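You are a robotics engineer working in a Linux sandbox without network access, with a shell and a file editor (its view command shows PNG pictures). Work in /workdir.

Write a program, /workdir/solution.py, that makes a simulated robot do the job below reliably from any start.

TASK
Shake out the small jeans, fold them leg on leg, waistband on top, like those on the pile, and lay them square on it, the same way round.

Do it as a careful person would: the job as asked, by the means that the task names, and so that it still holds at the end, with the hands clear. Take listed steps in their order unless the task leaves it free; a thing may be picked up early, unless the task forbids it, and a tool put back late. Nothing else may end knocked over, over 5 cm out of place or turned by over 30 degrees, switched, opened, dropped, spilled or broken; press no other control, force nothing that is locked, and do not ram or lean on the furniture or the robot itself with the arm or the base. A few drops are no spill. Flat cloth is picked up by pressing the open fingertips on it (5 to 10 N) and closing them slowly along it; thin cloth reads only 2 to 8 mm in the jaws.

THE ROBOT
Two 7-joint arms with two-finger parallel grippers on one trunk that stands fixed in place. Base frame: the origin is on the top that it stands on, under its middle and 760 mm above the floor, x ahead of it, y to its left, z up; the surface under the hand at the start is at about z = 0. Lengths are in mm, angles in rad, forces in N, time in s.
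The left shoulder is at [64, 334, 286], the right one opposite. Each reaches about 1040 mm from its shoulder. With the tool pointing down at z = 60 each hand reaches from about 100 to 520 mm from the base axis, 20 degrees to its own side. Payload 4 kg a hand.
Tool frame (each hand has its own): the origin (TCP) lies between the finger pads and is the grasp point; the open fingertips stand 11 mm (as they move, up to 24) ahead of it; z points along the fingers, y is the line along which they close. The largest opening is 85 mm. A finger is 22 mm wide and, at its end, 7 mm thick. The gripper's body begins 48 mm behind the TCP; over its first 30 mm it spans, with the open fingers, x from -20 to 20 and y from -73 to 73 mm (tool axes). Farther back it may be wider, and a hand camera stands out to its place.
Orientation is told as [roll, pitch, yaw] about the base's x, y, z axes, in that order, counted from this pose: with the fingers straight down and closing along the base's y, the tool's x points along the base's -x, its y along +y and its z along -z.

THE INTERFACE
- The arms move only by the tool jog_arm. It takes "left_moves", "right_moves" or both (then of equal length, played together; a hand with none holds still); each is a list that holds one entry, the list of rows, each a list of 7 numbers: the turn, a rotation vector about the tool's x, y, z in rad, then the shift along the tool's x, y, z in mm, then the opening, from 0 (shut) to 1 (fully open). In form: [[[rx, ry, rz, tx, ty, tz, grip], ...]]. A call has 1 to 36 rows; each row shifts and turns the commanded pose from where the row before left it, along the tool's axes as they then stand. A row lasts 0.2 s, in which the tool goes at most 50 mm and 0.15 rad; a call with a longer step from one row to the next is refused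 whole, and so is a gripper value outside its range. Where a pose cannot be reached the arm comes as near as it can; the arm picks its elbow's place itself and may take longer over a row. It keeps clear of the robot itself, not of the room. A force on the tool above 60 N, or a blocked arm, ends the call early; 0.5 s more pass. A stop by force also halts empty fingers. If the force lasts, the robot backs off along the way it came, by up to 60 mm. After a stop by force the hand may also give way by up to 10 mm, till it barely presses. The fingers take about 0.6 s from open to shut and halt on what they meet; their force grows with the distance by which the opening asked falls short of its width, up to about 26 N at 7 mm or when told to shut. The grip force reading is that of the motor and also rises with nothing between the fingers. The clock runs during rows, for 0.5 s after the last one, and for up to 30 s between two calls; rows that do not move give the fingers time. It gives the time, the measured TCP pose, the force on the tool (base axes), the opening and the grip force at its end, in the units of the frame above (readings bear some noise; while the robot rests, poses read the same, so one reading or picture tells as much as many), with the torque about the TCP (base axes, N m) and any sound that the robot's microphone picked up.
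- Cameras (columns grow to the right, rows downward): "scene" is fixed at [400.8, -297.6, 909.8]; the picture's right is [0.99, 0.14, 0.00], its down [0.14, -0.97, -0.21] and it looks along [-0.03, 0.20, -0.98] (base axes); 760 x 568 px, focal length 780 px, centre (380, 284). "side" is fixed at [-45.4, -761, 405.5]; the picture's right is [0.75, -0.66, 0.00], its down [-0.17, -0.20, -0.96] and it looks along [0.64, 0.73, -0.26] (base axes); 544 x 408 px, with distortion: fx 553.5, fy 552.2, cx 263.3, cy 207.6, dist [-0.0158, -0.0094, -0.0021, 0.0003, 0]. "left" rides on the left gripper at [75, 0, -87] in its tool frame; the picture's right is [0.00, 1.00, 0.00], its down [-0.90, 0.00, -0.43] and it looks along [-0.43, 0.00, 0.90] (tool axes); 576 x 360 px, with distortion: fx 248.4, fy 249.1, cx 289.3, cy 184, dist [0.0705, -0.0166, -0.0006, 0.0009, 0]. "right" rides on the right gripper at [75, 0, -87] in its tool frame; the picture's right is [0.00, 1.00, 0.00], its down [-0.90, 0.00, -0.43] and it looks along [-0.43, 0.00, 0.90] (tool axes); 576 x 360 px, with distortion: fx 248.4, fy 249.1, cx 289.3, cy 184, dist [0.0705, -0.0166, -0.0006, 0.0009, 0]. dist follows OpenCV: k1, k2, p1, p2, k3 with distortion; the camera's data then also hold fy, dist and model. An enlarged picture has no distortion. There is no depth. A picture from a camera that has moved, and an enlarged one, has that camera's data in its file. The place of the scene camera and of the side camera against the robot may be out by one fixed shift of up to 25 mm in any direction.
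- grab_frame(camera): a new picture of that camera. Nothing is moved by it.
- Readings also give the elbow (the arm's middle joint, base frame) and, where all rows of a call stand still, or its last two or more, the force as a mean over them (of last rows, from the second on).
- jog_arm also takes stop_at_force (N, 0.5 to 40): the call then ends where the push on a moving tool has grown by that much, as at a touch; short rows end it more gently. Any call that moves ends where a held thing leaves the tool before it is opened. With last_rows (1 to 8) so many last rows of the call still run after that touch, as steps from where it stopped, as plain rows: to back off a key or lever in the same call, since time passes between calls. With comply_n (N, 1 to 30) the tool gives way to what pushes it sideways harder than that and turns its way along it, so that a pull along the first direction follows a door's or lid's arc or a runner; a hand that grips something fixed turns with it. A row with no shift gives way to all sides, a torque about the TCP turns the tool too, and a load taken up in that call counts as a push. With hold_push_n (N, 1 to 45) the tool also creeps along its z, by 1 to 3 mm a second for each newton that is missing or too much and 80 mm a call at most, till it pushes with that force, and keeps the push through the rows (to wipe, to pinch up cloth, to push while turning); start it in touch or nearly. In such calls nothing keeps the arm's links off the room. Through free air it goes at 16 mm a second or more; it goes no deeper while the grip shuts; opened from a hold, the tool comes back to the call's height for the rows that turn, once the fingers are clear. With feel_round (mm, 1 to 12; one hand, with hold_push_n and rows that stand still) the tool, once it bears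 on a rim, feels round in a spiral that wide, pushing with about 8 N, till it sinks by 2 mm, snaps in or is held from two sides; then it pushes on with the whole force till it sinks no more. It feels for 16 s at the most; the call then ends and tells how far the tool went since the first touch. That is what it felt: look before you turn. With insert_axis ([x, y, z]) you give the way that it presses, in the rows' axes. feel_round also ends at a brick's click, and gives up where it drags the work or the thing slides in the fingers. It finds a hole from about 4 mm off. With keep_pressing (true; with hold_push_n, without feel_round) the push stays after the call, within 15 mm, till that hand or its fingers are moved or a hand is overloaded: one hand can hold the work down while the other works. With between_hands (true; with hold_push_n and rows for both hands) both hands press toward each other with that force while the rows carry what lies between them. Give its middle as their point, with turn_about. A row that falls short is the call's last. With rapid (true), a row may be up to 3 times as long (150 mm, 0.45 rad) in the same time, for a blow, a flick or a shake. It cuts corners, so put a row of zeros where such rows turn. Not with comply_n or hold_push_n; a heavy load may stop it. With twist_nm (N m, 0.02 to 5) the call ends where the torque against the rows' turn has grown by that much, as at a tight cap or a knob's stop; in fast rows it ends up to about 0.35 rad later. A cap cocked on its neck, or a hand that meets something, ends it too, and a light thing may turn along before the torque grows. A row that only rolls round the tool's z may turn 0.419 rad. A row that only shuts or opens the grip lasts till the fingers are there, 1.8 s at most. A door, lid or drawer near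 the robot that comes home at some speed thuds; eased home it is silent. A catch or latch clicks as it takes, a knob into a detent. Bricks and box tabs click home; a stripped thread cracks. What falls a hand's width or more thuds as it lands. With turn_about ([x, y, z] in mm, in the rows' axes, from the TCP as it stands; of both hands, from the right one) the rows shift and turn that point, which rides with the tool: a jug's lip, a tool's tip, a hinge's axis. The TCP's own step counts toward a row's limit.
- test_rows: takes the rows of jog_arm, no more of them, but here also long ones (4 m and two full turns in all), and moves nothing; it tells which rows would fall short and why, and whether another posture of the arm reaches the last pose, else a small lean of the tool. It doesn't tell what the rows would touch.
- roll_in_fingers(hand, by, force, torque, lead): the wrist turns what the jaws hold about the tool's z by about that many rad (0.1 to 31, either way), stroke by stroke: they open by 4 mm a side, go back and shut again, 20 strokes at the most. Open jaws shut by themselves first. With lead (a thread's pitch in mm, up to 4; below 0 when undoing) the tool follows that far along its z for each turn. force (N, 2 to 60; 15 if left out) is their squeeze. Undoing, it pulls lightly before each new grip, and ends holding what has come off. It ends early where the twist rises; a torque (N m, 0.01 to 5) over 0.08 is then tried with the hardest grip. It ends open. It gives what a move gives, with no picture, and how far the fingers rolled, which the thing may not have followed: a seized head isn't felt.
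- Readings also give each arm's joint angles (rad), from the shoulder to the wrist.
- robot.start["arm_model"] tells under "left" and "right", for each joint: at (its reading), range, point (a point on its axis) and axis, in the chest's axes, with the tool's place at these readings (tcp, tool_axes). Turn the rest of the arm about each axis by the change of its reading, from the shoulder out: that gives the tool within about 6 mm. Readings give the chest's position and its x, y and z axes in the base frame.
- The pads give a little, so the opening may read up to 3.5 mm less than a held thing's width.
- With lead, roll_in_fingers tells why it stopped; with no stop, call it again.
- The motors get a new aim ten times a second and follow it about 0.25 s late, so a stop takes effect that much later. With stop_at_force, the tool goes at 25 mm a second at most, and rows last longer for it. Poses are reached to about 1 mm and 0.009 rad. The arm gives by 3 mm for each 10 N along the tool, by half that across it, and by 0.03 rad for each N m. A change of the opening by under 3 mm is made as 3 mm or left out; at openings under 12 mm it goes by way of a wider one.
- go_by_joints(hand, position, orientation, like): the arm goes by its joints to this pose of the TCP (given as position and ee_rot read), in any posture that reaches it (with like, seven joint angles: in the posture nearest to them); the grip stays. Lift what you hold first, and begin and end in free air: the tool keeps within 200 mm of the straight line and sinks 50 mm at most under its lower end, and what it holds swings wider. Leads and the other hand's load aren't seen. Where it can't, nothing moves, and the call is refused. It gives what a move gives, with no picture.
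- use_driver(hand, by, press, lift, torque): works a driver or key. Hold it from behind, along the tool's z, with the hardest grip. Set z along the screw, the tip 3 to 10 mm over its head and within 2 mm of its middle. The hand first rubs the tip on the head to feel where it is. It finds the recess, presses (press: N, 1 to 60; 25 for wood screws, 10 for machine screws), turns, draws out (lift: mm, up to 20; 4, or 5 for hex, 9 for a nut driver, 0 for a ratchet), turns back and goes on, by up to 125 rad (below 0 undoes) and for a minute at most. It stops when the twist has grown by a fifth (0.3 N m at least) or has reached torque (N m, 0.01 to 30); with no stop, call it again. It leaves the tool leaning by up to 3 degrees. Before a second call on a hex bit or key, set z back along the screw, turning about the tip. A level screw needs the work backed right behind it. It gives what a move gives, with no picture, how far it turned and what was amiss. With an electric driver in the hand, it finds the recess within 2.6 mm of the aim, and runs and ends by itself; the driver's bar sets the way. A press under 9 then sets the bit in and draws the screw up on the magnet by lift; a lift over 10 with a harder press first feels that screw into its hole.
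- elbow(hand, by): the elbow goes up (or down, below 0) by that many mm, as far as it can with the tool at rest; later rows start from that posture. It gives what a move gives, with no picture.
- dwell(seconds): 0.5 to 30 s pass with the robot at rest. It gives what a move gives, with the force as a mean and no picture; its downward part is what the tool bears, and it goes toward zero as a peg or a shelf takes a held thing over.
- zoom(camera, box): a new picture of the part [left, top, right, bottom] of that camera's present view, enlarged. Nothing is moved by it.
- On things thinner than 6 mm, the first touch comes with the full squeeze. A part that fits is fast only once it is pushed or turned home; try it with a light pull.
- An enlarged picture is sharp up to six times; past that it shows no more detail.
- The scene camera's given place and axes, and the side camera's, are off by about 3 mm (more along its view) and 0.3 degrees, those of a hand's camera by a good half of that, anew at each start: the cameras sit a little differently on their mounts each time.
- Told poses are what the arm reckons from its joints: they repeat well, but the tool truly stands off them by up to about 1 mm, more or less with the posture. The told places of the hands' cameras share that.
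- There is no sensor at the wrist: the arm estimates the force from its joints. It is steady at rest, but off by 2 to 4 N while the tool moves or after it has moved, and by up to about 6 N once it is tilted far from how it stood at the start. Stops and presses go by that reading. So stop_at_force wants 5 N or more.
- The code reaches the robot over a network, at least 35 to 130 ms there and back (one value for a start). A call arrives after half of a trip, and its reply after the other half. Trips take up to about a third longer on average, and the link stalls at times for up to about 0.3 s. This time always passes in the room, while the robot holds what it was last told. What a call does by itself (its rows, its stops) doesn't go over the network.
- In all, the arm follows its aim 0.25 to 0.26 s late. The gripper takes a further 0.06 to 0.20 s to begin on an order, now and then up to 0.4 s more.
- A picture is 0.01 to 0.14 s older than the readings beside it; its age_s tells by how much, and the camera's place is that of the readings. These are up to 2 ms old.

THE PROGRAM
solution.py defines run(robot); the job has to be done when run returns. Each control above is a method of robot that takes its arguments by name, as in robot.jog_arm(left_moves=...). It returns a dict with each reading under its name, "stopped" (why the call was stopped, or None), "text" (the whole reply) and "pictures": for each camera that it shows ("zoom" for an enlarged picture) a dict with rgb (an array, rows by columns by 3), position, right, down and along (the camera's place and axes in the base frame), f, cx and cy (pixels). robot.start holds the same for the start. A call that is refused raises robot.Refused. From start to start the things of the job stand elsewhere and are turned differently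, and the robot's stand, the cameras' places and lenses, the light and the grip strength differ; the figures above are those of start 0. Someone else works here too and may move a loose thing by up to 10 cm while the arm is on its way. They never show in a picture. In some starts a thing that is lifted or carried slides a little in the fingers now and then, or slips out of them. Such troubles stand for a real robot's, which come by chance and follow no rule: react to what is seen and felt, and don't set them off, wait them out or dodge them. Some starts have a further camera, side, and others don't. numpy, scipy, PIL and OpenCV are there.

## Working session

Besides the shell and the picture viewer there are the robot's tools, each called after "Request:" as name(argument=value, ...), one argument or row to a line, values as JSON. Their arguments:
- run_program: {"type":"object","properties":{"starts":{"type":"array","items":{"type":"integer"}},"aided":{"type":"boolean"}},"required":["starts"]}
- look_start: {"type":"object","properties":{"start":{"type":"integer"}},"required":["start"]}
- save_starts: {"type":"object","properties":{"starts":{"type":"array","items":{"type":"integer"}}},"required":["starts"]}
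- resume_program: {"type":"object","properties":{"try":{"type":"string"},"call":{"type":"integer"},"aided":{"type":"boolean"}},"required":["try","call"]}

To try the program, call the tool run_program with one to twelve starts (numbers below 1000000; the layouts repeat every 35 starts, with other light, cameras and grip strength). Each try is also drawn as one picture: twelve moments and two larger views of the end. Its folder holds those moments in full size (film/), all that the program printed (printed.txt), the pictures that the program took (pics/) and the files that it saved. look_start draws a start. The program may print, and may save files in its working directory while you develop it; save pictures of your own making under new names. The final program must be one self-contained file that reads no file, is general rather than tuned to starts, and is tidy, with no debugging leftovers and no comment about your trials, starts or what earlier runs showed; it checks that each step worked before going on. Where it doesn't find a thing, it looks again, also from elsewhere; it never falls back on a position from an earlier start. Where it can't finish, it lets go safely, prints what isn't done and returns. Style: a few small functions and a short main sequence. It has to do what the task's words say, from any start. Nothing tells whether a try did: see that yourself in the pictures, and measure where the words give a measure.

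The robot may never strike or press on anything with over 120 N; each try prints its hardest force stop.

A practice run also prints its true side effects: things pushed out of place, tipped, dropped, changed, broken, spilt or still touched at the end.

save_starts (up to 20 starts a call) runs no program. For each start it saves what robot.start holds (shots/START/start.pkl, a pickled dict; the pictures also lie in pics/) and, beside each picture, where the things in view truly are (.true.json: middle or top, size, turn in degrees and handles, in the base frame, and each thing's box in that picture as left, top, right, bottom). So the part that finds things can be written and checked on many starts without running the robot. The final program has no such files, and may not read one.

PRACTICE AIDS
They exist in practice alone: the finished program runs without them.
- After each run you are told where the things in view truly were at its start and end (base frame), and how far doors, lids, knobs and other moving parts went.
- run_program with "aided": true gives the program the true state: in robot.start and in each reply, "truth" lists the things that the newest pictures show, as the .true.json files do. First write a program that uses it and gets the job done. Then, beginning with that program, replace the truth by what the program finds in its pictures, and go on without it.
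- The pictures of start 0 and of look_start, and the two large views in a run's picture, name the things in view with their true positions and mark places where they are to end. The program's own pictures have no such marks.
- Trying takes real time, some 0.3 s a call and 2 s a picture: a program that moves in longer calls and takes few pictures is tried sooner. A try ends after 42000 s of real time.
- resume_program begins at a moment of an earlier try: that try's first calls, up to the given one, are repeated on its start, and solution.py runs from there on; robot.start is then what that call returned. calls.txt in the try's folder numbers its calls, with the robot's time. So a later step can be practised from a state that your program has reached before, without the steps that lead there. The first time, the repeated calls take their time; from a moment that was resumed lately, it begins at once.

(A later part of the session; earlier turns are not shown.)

View /workdir/viz/a.png

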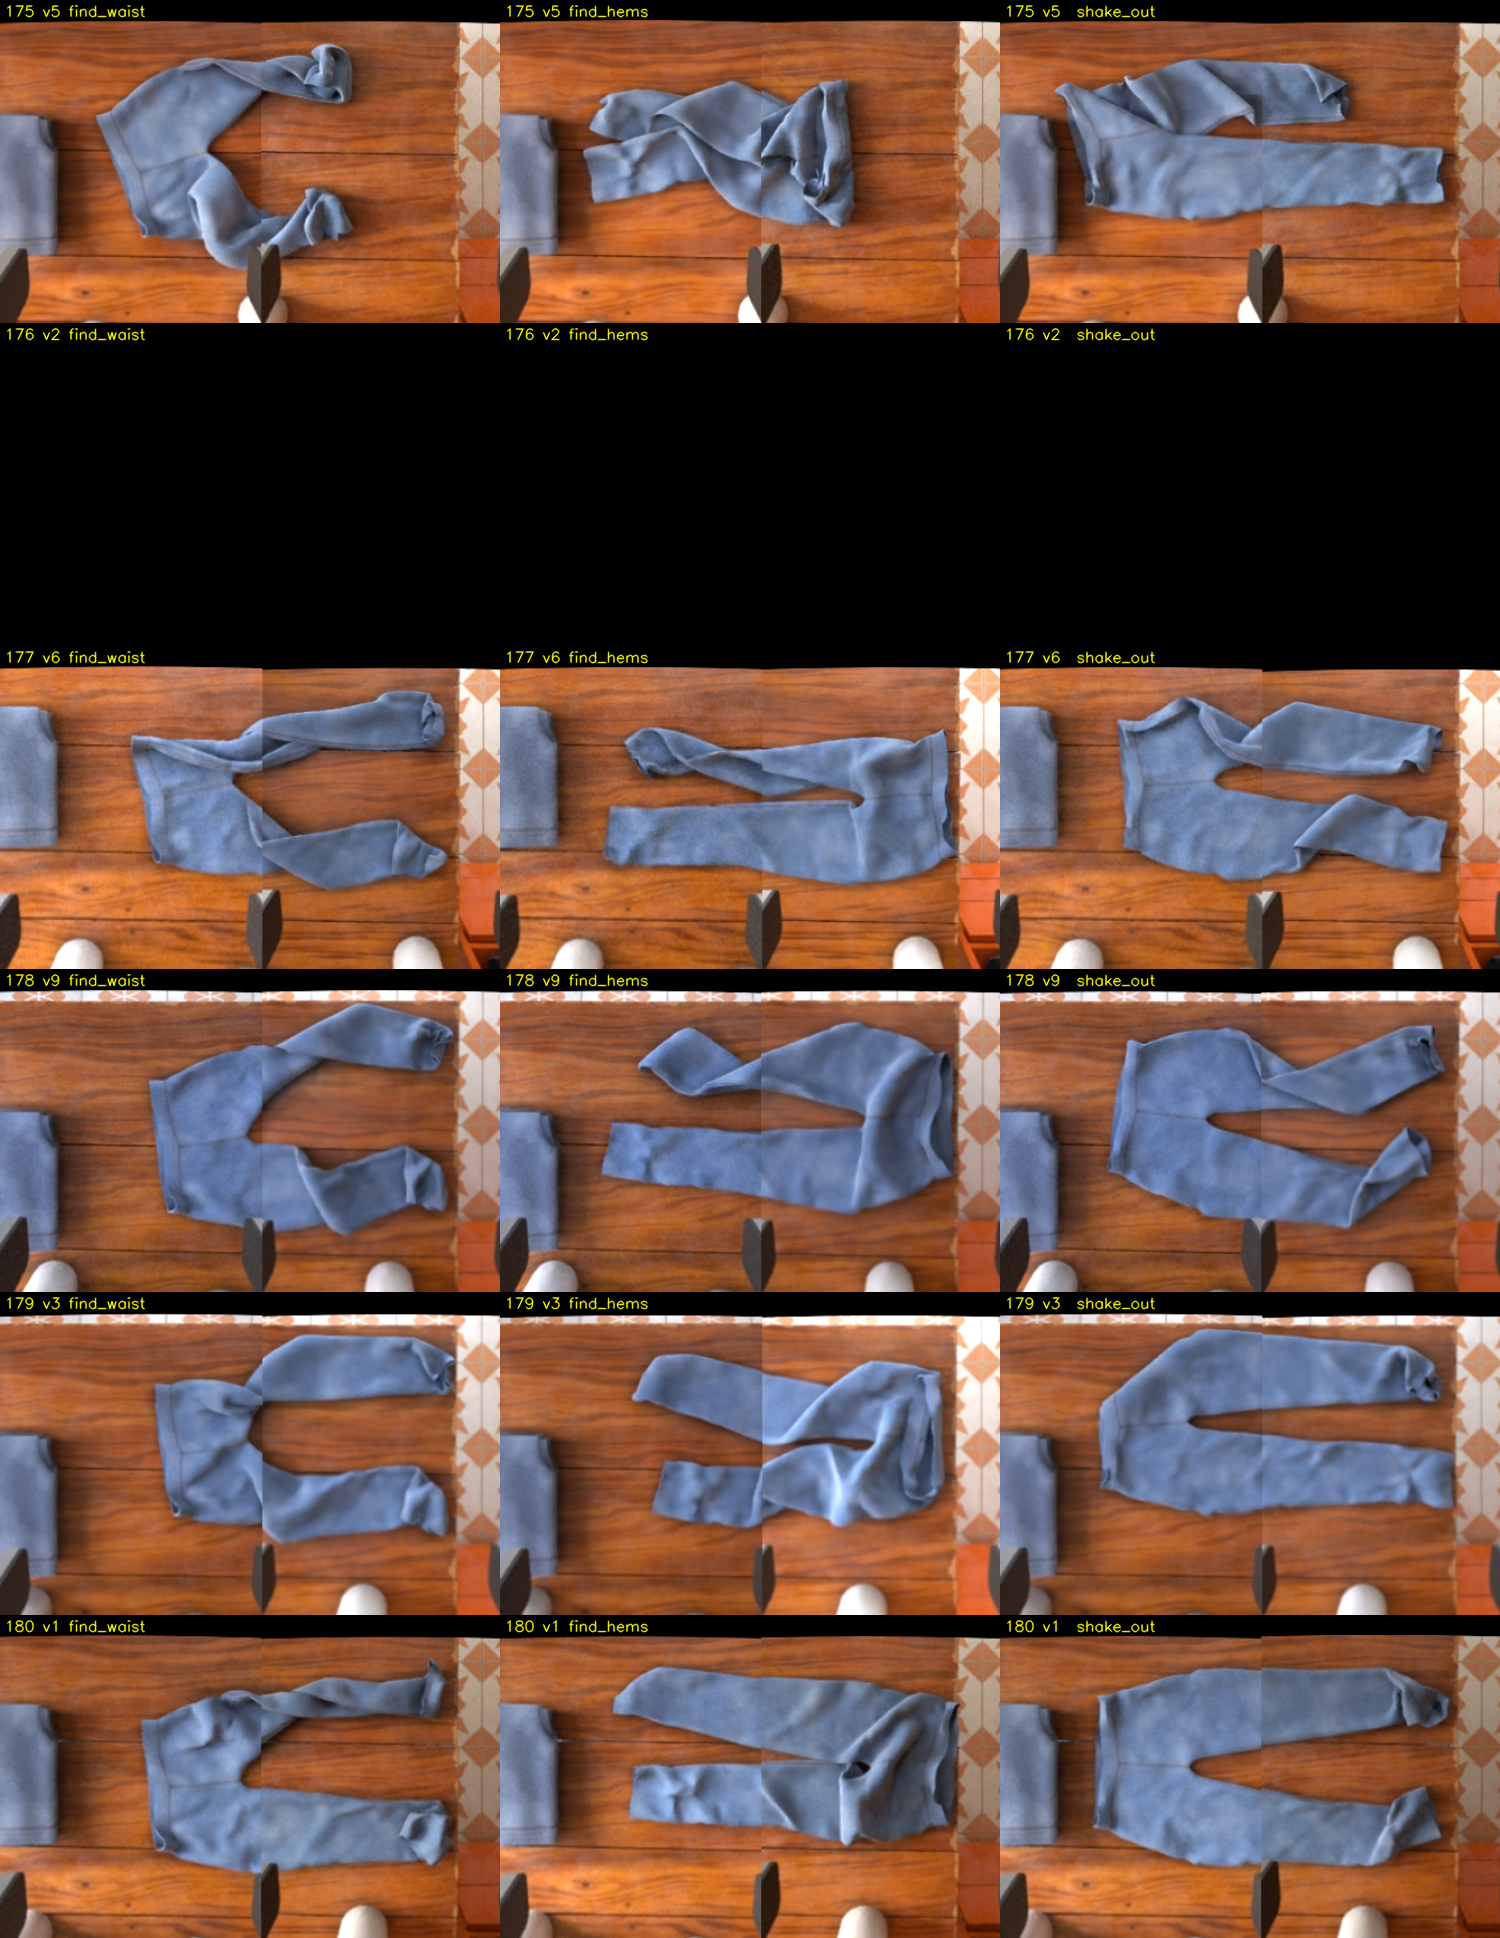

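View /workdir/viz/b.png

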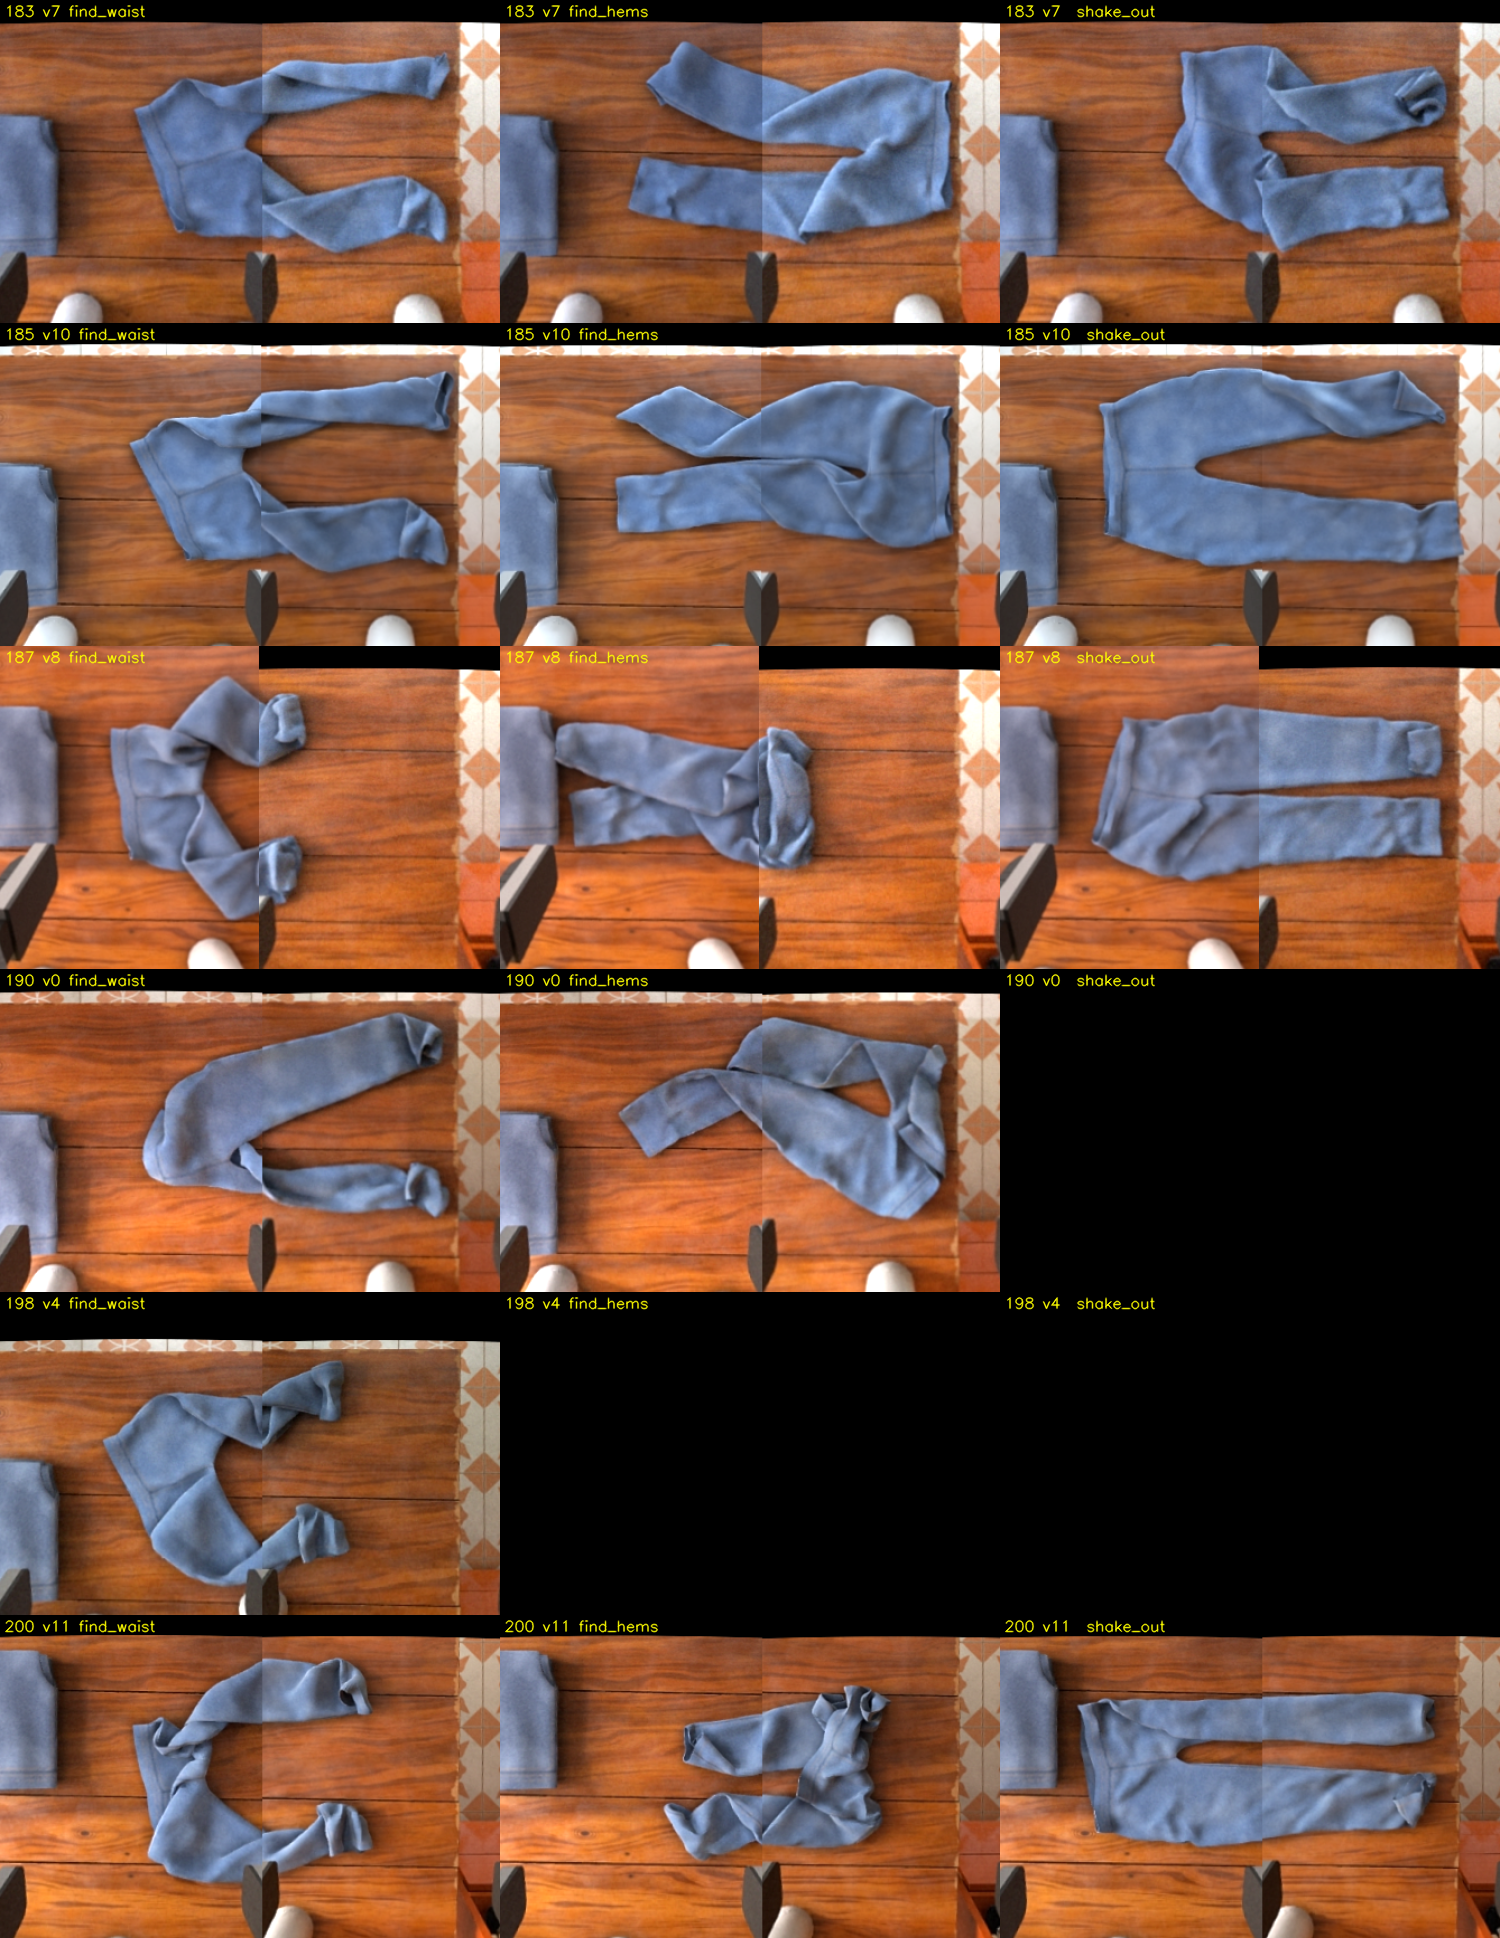

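```bash
cd /workdir; ls; ls runs | tail -30; cat src/c_task.py
```

```text
pics
runs
shots
solution.py
src
start0
tools
var
viz
012_start113
012_start118
012_start125
012_start130
012_start137
012_start139
013_start140
013_start141
013_start142
013_start143
013_start144
013_start148
013_start152
013_start153
013_start155
013_start161
013_start167
013_start172
014_start175
014_start176
014_start177
014_start178
014_start179
014_start180
014_start183
014_start185
014_start187
014_start190
014_start198
014_start200
# ---------------------------------------------------------------- handling cloth

PUSH = 7
LEFT_REACH = -468  # the least y at which the left hand can lay cloth down
LAY_END = 830  # how far from the pile's middle the hands come down
WORKING_TIME = 720  # no new attempt is begun after that many seconds
SHAKE = [(0, -30, 100), (0, 0, 0)] * 3 + [(0, -135, 0), (0, 0, 0)] * 7
LAY_START, GLIDE = 35, [(20, 22), (250, 125)]
HEM_INSET = 55
FAR_RIGHT, NEAR_LEFT = (1, -1), (-1, 1)  # corners of the pile

# The jeans folded leg on leg: the middles of both ends, and how far the middle of their whole width
# lies left of the line between these.
Strip = namedtuple('Strip', 'waist hem bulge')


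def touch(arms, spots, gap, wishes=None, z=4):
    """Presses open fingertips on the cloth. spots: hand -> (place, line of closing)."""
    poses = pinch_poses(spots, wishes or {})
    arms.move(480, True, **{h: [p._replace(at=raised(p.at, z + 100), gap=gap)] for h, p in poses.items()})
    arms.move(240, True, **{h: [Pose(raised(p.at, z + 2 + 11 * np.sin(norm(p.lean))))] for h, p in poses.items()})
    arms.rest(4, spots, hold_push_n=PUSH)


def pinch(arms, edges, gap, inset, one_sided=False, wishes=None, z=4):
    """Pinches cloth by its edges (hand -> point, way into the cloth). One-sided, the inner finger keeps its place."""
    touch(arms, {h: (at + inset * way, way) for h, (at, way) in edges.items()}, gap, wishes, z)
    gaps = np.r_[np.linspace(gap, 0, int(np.ceil(gap / 7)) + 1)[1:], 0, 0]
    shifts = one_sided * (gap - np.maximum(gaps, 6)) / 2
    arms.play({h: [arms.pose(h)._replace(at=arms.pose(h).at + shift * raised(way), gap=g) for g, shift in zip(gaps, shifts)]
               for h, (_, way) in edges.items()}, hold_push_n=PUSH)


def lift_clear(arms, hands):
    arms.move(300, **{h: [arms.shifted(h, 50 * UP), arms.shifted(h, 110 * UP)._replace(gap=FULL)] for h in hands})


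def release(arms, hands):
    arms.play({h: [arms.pose(h)._replace(gap=50)] for h in hands})
    lift_clear(arms, hands)


def stroke_out(arms, ways, gap, length):
    """Lets go of edges that curl up into the jaws: the finger behind stays put, then strokes them out along the ways."""
    arms.play({h: [arms.pose(h)._replace(gap=14)] for h in ways})
    keys = {}
    for hand, way in ways.items():
        line = arms.turn(hand).apply((0, 1, 0))
        aside = raised((gap / 2 - 7) * abs(line[:2] @ way) * way, (gap / 2 + 7) * abs(line[2]))
        keys[hand] = [arms.shifted(hand, aside)._replace(gap=gap), arms.shifted(hand, aside + raised(length * way))]
    arms.move(70, **keys)
    lift_clear(arms, ways)


def beyond(pile, points):
    """How far points lie outside the pile."""
    return (np.abs((points - pile.centre) @ np.array([pile.along, left_of(pile.along)]).T) - pile.half).max(-1)


def clear_inset(pile, edges, gap, inset):
    """An inset, no less than the one given, at which the open fingers miss the pile."""
    insets = np.arange(inset, inset + 60, 3)
    clear = np.all([beyond(pile, at + insets[:, None] * way) > gap / 2 + 35 for at, way in edges.values()], 0)
    check(clear.any(), 'the jeans lie against the pile')
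    return insets[clear][0]


def take(arms, pile, find, gap=50, inset=35, **how):
    """Pinches the edges that find() gives and lifts them a little; looks and pinches again after a miss."""
    for _ in range(3):
        edges = find(arms, pile)
        pinch(arms, edges, gap, clear_inset(pile, edges, gap, inset), **how)
        if all(map(arms.holds, edges)):
            try:
                return arms.move(240, **{h: [arms.shifted(h, 40 * UP)] for h in edges})
            except Trouble as trouble:
                print('Pinching again:', trouble)
        release(arms, edges)
    raise Trouble('the fingers do not catch the cloth')


def park(arms):
    for hand in HANDS:
        with suppress(arms.robot.Refused):
            arms.swing(hand, look_pose(hand, np.array([450, 330 * SIDE[hand]])))


def put_down(arms, pile):
    """Trails whatever hangs from the hands along the free part of the table, lets go and takes the hands away."""
    hanging = [h for h in HANDS if arms.holds(h) and arms.pose(h).at[2] > 100]
    start, end = pile.centre[1] - 230, max(pile.centre[1] - 720, -430)
    keys = {h: [look_pose(h, np.array([450, (start + end) / 2 + 520 * SIDE[h]]))] for h in HANDS}
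    for hand in hanging:
        x = lane(pile) + (105 * SIDE[hand] if len(hanging) == 2 else 30)
        height = max(arms.pose(hand).at[2], 300)
        keys[hand] = [Pose((x, start, height), None, UPRIGHT), Pose((x, start - 130, height * .8)), Pose((x, end, 50))]
    with suppress(Trouble, arms.robot.Refused):
        if hanging:
            arms.move(260, **keys)
    with suppress(Trouble, arms.robot.Refused):
        arms.play({h: [arms.pose(h)._replace(gap=FULL)] * 2 for h in HANDS})
        low = {h: [arms.shifted(h, 130 * UP)] for h in HANDS if arms.pose(h).at[2] < 200}
        if low:
            arms.move(240, **low)
    park(arms)


# ---------------------------------------------------------------- looking

def above(pile):
    """The spot from which the left hand sees the pile best."""
    return np.maximum(pile.centre + 50 * X, (340, -np.inf))


def find_pile(arms, spots):
    """Looks for the pile from the given spots in turn, then closely from above it."""
    for spot in spots:
        picture, = arms.look(left=np.array(spot))
        pile = pile_in(picture)
        if pile:
            picture, = arms.look(360, left=above(pile))
            pile = pile_in(picture)
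        if pile:
            turned = stitching(picture, pile, 1) > 2 * max(stitching(picture, pile, -1), .04)
            return pile._replace(along=-pile.along) if turned else pile
    raise Trouble('the pile is not in sight')


def follow_pile(arms, pile):
    """The pile as it stands now."""
    seen = pile_in(arms.look(360, left=above(pile))[0]) or pile
    return seen._replace(along=seen.along * np.sign(seen.along @ pile.along))


def lane(pile):
    """The x of the line beside the pile along which the jeans are laid out."""
    return min(pile.centre[0] + 125, 400)


def scan(arms, pile, z=6, x=None):
    """The jeans as both hands see them along the lane, or along another x."""
    x, y = (x or lane(pile)) + 35, pile.centre[1]
    return jeans_in(arms.look(left=np.array([x, y - 250]), right=np.array([x, y - 740])), pile, z)


def find_loose_end(arms, pile):
    tip, way = loose_end(scan(arms, pile, 15, max(scan(arms, pile)[:, 0].mean(), 350)))
    arms.look(left=np.array([450, max(tip[1], 0) + 330]))
    return {'right': (tip + 25 * way, left_of(unit(outward('right', tip))))}


def find_tail(arms, pile, spot):
    end, way = leg_end(jeans_in(arms.look(left=spot), pile), Y)
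    check(end[1] > arms.pose('right').at[1] + 120, 'no leg trails on the table')
    return {'left': (end, -way)}


def find_waist(arms, pile):
    normal, near, far = waist_edge(scan(arms, pile), Y)
    check(205 < distance(near, far) < 285, 'the waistband does not lie open')
    inward = 38 * toward(near, far)
    return {'right': (near + inward, -normal), 'left': (far - inward, -normal)}


def find_hems(arms, pile):
    points = scan(arms, pile)
    depth = points[:, 1].max() - points[:, 1]
    band = points[(depth > 150) & (depth < 230), 0]
    check(len(band) and np.ptp(band) > 170, 'the legs do not lie side by side')
    side = np.sign(points[:, 0] - (band.min() + band.max()) / 2)
    ends = {h: leg_end(points[(side == SIDE[h]) & (depth < 300)], Y) for h in HANDS}
    check(abs(ends['left'][0] - ends['right'][0])[1] < 120, 'the legs do not lie side by side')
    return {h: (end, -way) for h, (end, way) in ends.items()}


def lies_flat(points):
    """Whether a patch has the length and, all along, the width of jeans that lie open, waist toward the pile."""
    normal, near, far = waist_edge(points, Y)
    depth = ((near + far) / 2 - points) @ normal
    least = {30: 243, 100: 278, 160: 286, 380: 248, 460: 226, 540: 214, 620: 180}
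    widths = np.array([(np.abs(depth - station) < 10).sum() * CELL ** 2 / 20 for station in least])
    log('   flat', depth.max(), widths, np.degrees(heading(normal)))
    return 675 < depth.max() < 765 and widths[0] < 305 and all(widths > list(least.values()))


def find_fold(arms, pile):
    """For each hand, a point on the outer seam of the far leg and its match on the near leg."""
    points = scan(arms, pile)
    check(lies_flat(points), 'the jeans do not lie flat')
    normal, near, far = waist_edge(points, Y)
    middle, across = (near + far) / 2, left_of(-normal)
    goal, start = middle - 85 * normal + spans(points, middle, -normal, [85]).T * across
    near_hem, far_hem = (points[np.argmax(points @ (side * across - normal))] for side in (-1, 1))
    hem = far_hem + 25 * toward(far_hem, start)
    return {'left': (start, goal), 'right': (hem, goal + distance(start, hem) * toward(goal, near_hem))}


def find_strip(arms, pile):
    points = scan(arms, pile, 10)
    waist, hem = (leg_end(points, way)[0] for way in (Y, -Y))
    check(665 < distance(waist, hem) < 770, 'the legs do not lie on each other')
    edges = spans(points, waist, toward(waist, hem), np.arange(20, 660, 20))
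    log('   strip', np.ptp(edges), distance(waist, hem), edges[::3].T)
    check(np.ptp(edges) < 215, 'the legs do not lie on each other')
    return Strip(waist, hem, (edges.min() + edges.max()) / 2)


def corner_view(arms, pile, corner):
    """A picture from straight above a corner of the pile."""
    spot = pile.centre + corner * pile.half @ np.array([pile.along, left_of(pile.along)])
    return arms.look(400, left=np.maximum(spot, (220, -np.inf)))[0]


def overhang(picture, pile, corner):
    """How far cloth sticks out over the two edges that meet at a corner of the pile."""
    found = patches([picture], PILE_TOP + 25)
    check(found, 'the pile is not in sight')
    points = min(found, key=lambda patch: distance(patch.mean(0), pile.centre))
    out = ((points - pile.centre) @ np.array([pile.along, left_of(pile.along)]).T * corner).max(0) - pile.half
    log('   overhang', corner, out)
    return out.max()


# ---------------------------------------------------------------- the steps

def shake(arms):
    """Jerks both hands up and down, then to and fro, and lets the jeans come to rest."""
    rest = {h: arms.pose(h) for h in HANDS}
    rows = [rest]
    for offset in SHAKE:
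        row = {h: pose._replace(at=pose.at + offset) for h, pose in rest.items()}
        for hand, other in (HANDS[::-1], HANDS) * any(offset):
            row[hand] = eased(hand, row[hand], posture(other, *row[other][:3])[0])
        for hand, last in rows[-1].items():
            step = row[hand].lean - last.lean
            row[hand] = row[hand]._replace(lean=last.lean + step * min(1, .42 / norm(step)[0]))
        rows.append(row)
    log('   crowd', max(np.sqrt(crowding(*(posture(h, *row[h][:3])[0] for h in HANDS))) for row in rows))
    arms.play({h: [row[h] for row in rows[1:]] for h in HANDS}, rapid=True)
    extra(arms, 'swing')
    arms.rest(22)


def shake_and_lay(arms, pile, half, top=745, shift=0):
    """Lifts the jeans with the hands side by side, shakes them and lays them along the lane, away from the pile.

    The hands sink gently at first, so that the lower end trails out and is not tucked under.
    """
    def along_lane(hand, y, z, lean):
        yaw = np.pi * np.round(arms.pose(hand).yaw / np.pi)
        return Pose(np.array([lane(pile) + half * SIDE[hand], y, z]), yaw, lean * Y * (hand == 'right'))

    check(all(map(arms.holds, HANDS)), 'the jeans slipped from a hand')
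    beside, start = pile.centre[1] - 70, min(pile.centre[1] - LAY_START, 432) + shift
    end = max(pile.centre[1] - LAY_END, LEFT_REACH)
    arms.move(350, **{h: [arms.shifted(h, 100 * UP * (arms.pose(h).at[2] < 200)), along_lane(h, beside, top, 1.1),
                          along_lane(h, start, top, 1.1)] for h in HANDS})
    shake(arms)
    room = min((start - end) / (LAY_END - LAY_START), 1)
    first, bend = (np.array([start - room * ahead, top - down, 1.1 - ahead / 450]) for ahead, down in GLIDE)
    last = np.array([end + 60, max(bend[1] - 1.25 * (bend[0] - end - 60), 62), .1])
    for path in ([first, bend, (bend + last) / 2], [last, (end, 12, 0)]):
        arms.move(220, **{h: [along_lane(h, *place) for place in path] for h in HANDS})
        arms.raise_elbow('right')


def open_waist(arms, pile):
    """Trails the jeans from one end, takes the leg that hung lowest as well, and lays them out by these two."""
    take(arms, pile, find_loose_end, 60, 0, z=8)
    y = min(-420, pile.centre[1] - 560)
    spot = np.array([480, y + 300])
    for height in (1065, 765):
        top = np.array([410, y + 480, height])
        way = outward('right', top)
        arms.move(400, right=[arms.shifted('right', 160 * UP * (height > 1000)), Pose(top, way, 1.9 * unit(way))],
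                  left=[Pose(), look_pose('left', np.array([450, 400]))])
        arms.rest(3, ['right'])
        arms.move(200, right=[Pose(top - (0, 130, 50)), Pose(top - (0, 480, 210), 0., 1.42 * unit(-.7))],
                  left=[Pose(), look_pose('left', spot)])
        with suppress(Trouble):
            take(arms, pile, partial(find_tail, spot=spot))
        if arms.holds('left') or not arms.holds('right'):
            break
    arms.move(350, right=[Pose((540, y + 190, 770), 0., 1.3 * X)], left=[arms.shifted('left', raised(60 * Y, 170))])
    shake_and_lay(arms, pile, 130)
    release(arms, HANDS)


def lay_by_hems(arms, pile):
    """Lays the jeans out with the waistband beside the pile. One hand draws them on where two cannot reach."""
    take(arms, pile, find_hems, 44, 10, one_sided=True)
    short = max(LEFT_REACH - pile.centre[1] + LAY_END, 0)
    shake_and_lay(arms, pile, 75 if short > 30 else 105, 777, short)
    stroke_out(arms, {h: -Y for h in HANDS}, 40, 30)
    if short > 30:
        arms.look(left=np.array([lane(pile) + 35, pile.centre[1] - 150]))
        touch(arms, {'right': (np.array([lane(pile), LEFT_REACH + 18]), X)}, FULL)
        now = arms.pose('right')
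        steps = np.linspace(0, short, int(short / 20) + 2)[1:]
        arms.play({'right': [now._replace(at=now.at - (0, y, 0)) for y in steps]}, hold_push_n=10)
        lift_clear(arms, ['right'])


def shake_out(arms, pile):
    """Shakes the jeans by the waistband, which untwists the legs, then by the hems, until they lie flat."""
    for _ in range(3):
        take(arms, pile, find_waist)
        shake_and_lay(arms, pile, distance(*(arms.pose(h).at for h in HANDS)) / 2 - 2)
        release(arms, HANDS)
        lay_by_hems(arms, pile)
        if lies_flat(scan(arms, pile)):
            return
        print('Shaking again: the jeans do not lie flat')
        cap(arms)
    raise Trouble('the jeans do not come to lie flat')


def fold_legs(arms, pile):
    """Turns the far leg over onto the near one."""
    ends = {}

    def edges(*_):
        ends.update(find_fold(arms, pile))
        return {h: (start, toward(start, goal)) for h, (start, goal) in ends.items()}

    take(arms, pile, edges, 44, 5, one_sided=True)
    keys = {}
    for hand, (start, goal) in ends.items():
        way, start = toward(start, goal), arms.pose(hand).at[:2]
        reach = distance(start, goal) / 2
        keys[hand] = [Pose(raised(start + .7 * reach * way, .8 * reach - 10)),
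                      Pose(raised(goal - (22 + .7 * reach) * way, .8 * reach + 5), None, UPRIGHT),
                      Pose(raised(goal - 22 * way, 18))]
    arms.move(160, **keys)
    stroke_out(arms, {h: toward(*ends[h]) for h in HANDS}, 40, 28)


def lift_strip(arms, pile):
    """Takes the folded jeans by both ends, through all layers. Tells how far from its end each hand holds them."""
    lean = -np.clip((distance(pile.centre, SHOULDER['right'][:2]) - 580) / 330, 0, .7) * X
    for hem_inset in (HEM_INSET, 87 - HEM_INSET, 72):
        strip = find_strip(arms, pile)
        way = toward(strip.waist, strip.hem)
        inset = {'left': clear_inset(pile, {'left': (strip.waist, way)}, 80, 55), 'right': hem_inset}
        edges = {'left': (strip.waist + inset['left'] * way, way), 'right': (strip.hem - hem_inset * way, -way)}
        pinch(arms, edges, 80, 0, True, {'right': lean}, 8)
        pinched = {h: arms.pose(h) for h in HANDS}
        if all(map(arms.holds, HANDS)):
            arms.move(240, **{h: [arms.shifted(h, raised(SIDE[h] * 150 * way, 200))] for h in HANDS})
            extra(arms, 'lifted', 'left')
            if not left_behind(arms.picture('right'), strip.hem, -way) and arms.now['left_grip_width'] > 5.8:
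                return strip, {h: inset[h] + 40 for h in HANDS}, pinched
            arms.move(200, **{h: [pose._replace(at=pose.at + 15 * UP)] for h, pose in pinched.items()})
        print('Pinching again: the fingers have not caught all layers')
        stroke_out(arms, {h: -SIDE[h] * way for h in HANDS}, 45, 60)
    raise Trouble('the fingers do not catch both legs')


def on_pile(pile, x, y, z):
    return raised(pile.centre + x * pile.along + y * left_of(pile.along), PILE_TOP + z)


def stack(arms, pile, strip, held, pinched):
    """Lowers the middle of the strip onto the pile, then folds the hems in and the waistband over them."""
    def hanging(hand, reach, drop=0):
        """Where a hand holds its half of the strip over the pile, reach away from the strip's middle."""
        return on_pile(pile, 12 + SIDE[hand] * reach, strip.bulge - sway[hand], height[hand] - drop)

    length, way = distance(strip.waist, strip.hem), toward(strip.hem, strip.waist)
    slack = {'left': 368 - held['left'], 'right': length - 378 - held['right']}
    reach = {h: 48 * np.arcsinh(slack[h] / 48) for h in HANDS}
    height = {h: np.hypot(slack[h], 48) - 48 for h in HANDS}
    turn = wrap(heading(pile.along) - heading(way))
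    lean = {h: norm(pinched[h].lean) * unit(heading(pinched[h].lean) + turn) for h in HANDS}
    middle, sway = sum(arms.pose(h).at[:2] for h in HANDS) / 2, dict.fromkeys(HANDS, 0)
    arms.move(240, **{h: [Pose(raised(middle + SIDE[h] * reach[h] * way, height[h] + 115)),
                          Pose(raised((middle + pile.centre) / 2 + SIDE[h] * reach[h] * unit(heading(way) + turn / 2),
                                      height[h] + 115), pinched[h].yaw + turn / 2),
                          Pose(hanging(h, reach[h], -37), pinched[h].yaw + turn, lean[h])] for h in HANDS})
    sway = {h: 40 * (arms.pose(h).lean - lean[h]) @ left_of(pile.along) for h in HANDS}
    log('   sway', sway, lean)
    arms.play({h: [arms.pose(h)._replace(at=hanging(h, reach[h], -37))] * 5 for h in HANDS})
    extra(arms, 'U', 'side', 'left', 'right')
    arms.move(120, left=[Pose(hanging('left', reach['left'])), Pose(hanging('left', 185, 75))],
              right=[Pose(hanging('right', reach['right'])), Pose(hanging('right', reach['right'], 65))])
    arms.move(140, right=[Pose(on_pile(pile, length - 652 - held['right'], strip.bulge, 26))])
    stroke_out(arms, {'right': pile.along}, 40, 90)
    arms.move(400, right=[look_pose('right', pile.centre + 60 * X - 290 * Y)])
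    extra(arms, 'hems', 'right')
    arms.move(140, left=[Pose(on_pile(pile, 100, strip.bulge - 8, height['left'] - 50)),
                         Pose(on_pile(pile, held['left'] - 125, strip.bulge - 12, 38))])
    extra(arms, 'held', 'right')
    stroke_out(arms, {'left': -pile.along}, 60, 78)


def smooth(arms, pile):
    """Strokes a waistband that stands up flat, then presses it and the far fold down."""
    for z in (44, 38):
        if rumpled(corner_view(arms, pile, FAR_RIGHT), pile) < .38:
            break
        arms.move(350, left=[Pose(on_pile(pile, 25, -15, 140), gap=30)])
        arms.move(120, left=[Pose(on_pile(pile, 25, -15, z)), Pose(on_pile(pile, -110, -15, z))])
        lift_clear(arms, ['left'])
    for x in (-98, 108):
        spot = on_pile(pile, x, -25 * (x < 0), 0)[:2]
        extra(arms, 'pat', 'side', 'right')
        touch(arms, {'left': (spot, left_of(pile.along))}, FULL, z=PILE_TOP + 40)
        arms.rest(2, ['left'], hold_push_n=14)
        lift_clear(arms, ['left'])


def inspect(arms, pile):
    views = {corner: corner_view(arms, pile, corner) for corner in (NEAR_LEFT, FAR_RIGHT)}
    out = max(overhang(picture, pile, corner) for corner, picture in views.items())
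    check(rumpled(views[FAR_RIGHT], pile) < .52, 'the waistband does not lie flat')
    check(out < 17, 'the jeans stick out over the pile by %.0f mm' % out)


def loosen(arms, pile):
    """Lifts the jeans by their top layer, off the pile if they lie there, and trails them out so that they fall open."""
    for gap in (35, 50, 70):
        try:
            points = scan(arms, pile)
            check(len(points) * CELL ** 2 > 30000, 'the jeans lie on the pile')
            end, way = leg_end(points, Y)
            spot, z = end - clear_inset(pile, {'left': (end, -way)}, gap, 40) * way + 25 * left_of(way), 8
            arms.look(right=np.array([450, min(spot[1] - 450, -330)]))
        except Trouble:
            spot, way, z = on_pile(pile, gap - 85, 0, 0)[:2], pile.along, PILE_TOP + 22
        with suppress(Trouble):
            pinch(arms, {'left': (spot, way)}, gap, 0, z=z)
            check(arms.holds('left'), 'the fingers do not catch the cloth')
            arms.move(300, left=[arms.shifted('left', 150 * UP), Pose((430, pile.centre[1] - 150, 850), 0.)],
                      right=[look_pose('right', np.array([450, pile.centre[1] - 740]))])
            return put_down(arms, pile)
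        put_down(arms, pile)


def fold_and_stack(arms, pile):
    open_waist(arms, pile)
    shake_out(arms, pile)
    fold_legs(arms, pile)
    pile = follow_pile(arms, pile)
    stack(arms, pile, *lift_strip(arms, pile))
    smooth(arms, pile)
    inspect(arms, pile)


def run(robot):
    arms = Arms(robot)
    try:
        park(arms)
        pile = find_pile(arms, [(450, 330), (500, 80), (450, 550)])
        check(abs(pile.along[1]) < .5, 'both hands cannot reach a free stretch of table beside the pile')
    except (Trouble, robot.Refused) as trouble:
        return print('Not done, the jeans are not folded:', trouble)
    for attempt in range(8):
        try:
            if attempt:
                loosen(arms, pile)
            fold_and_stack(arms, pile)
            return print('Done: the jeans lie folded on the pile.')
        except (Trouble, robot.Refused) as trouble:
            print('This attempt failed:', trouble)
            put_down(arms, pile)
        if arms.now['time_s'] > WORKING_TIME:
            break
    print('Not done: the jeans do not lie neatly folded on the pile.')
```

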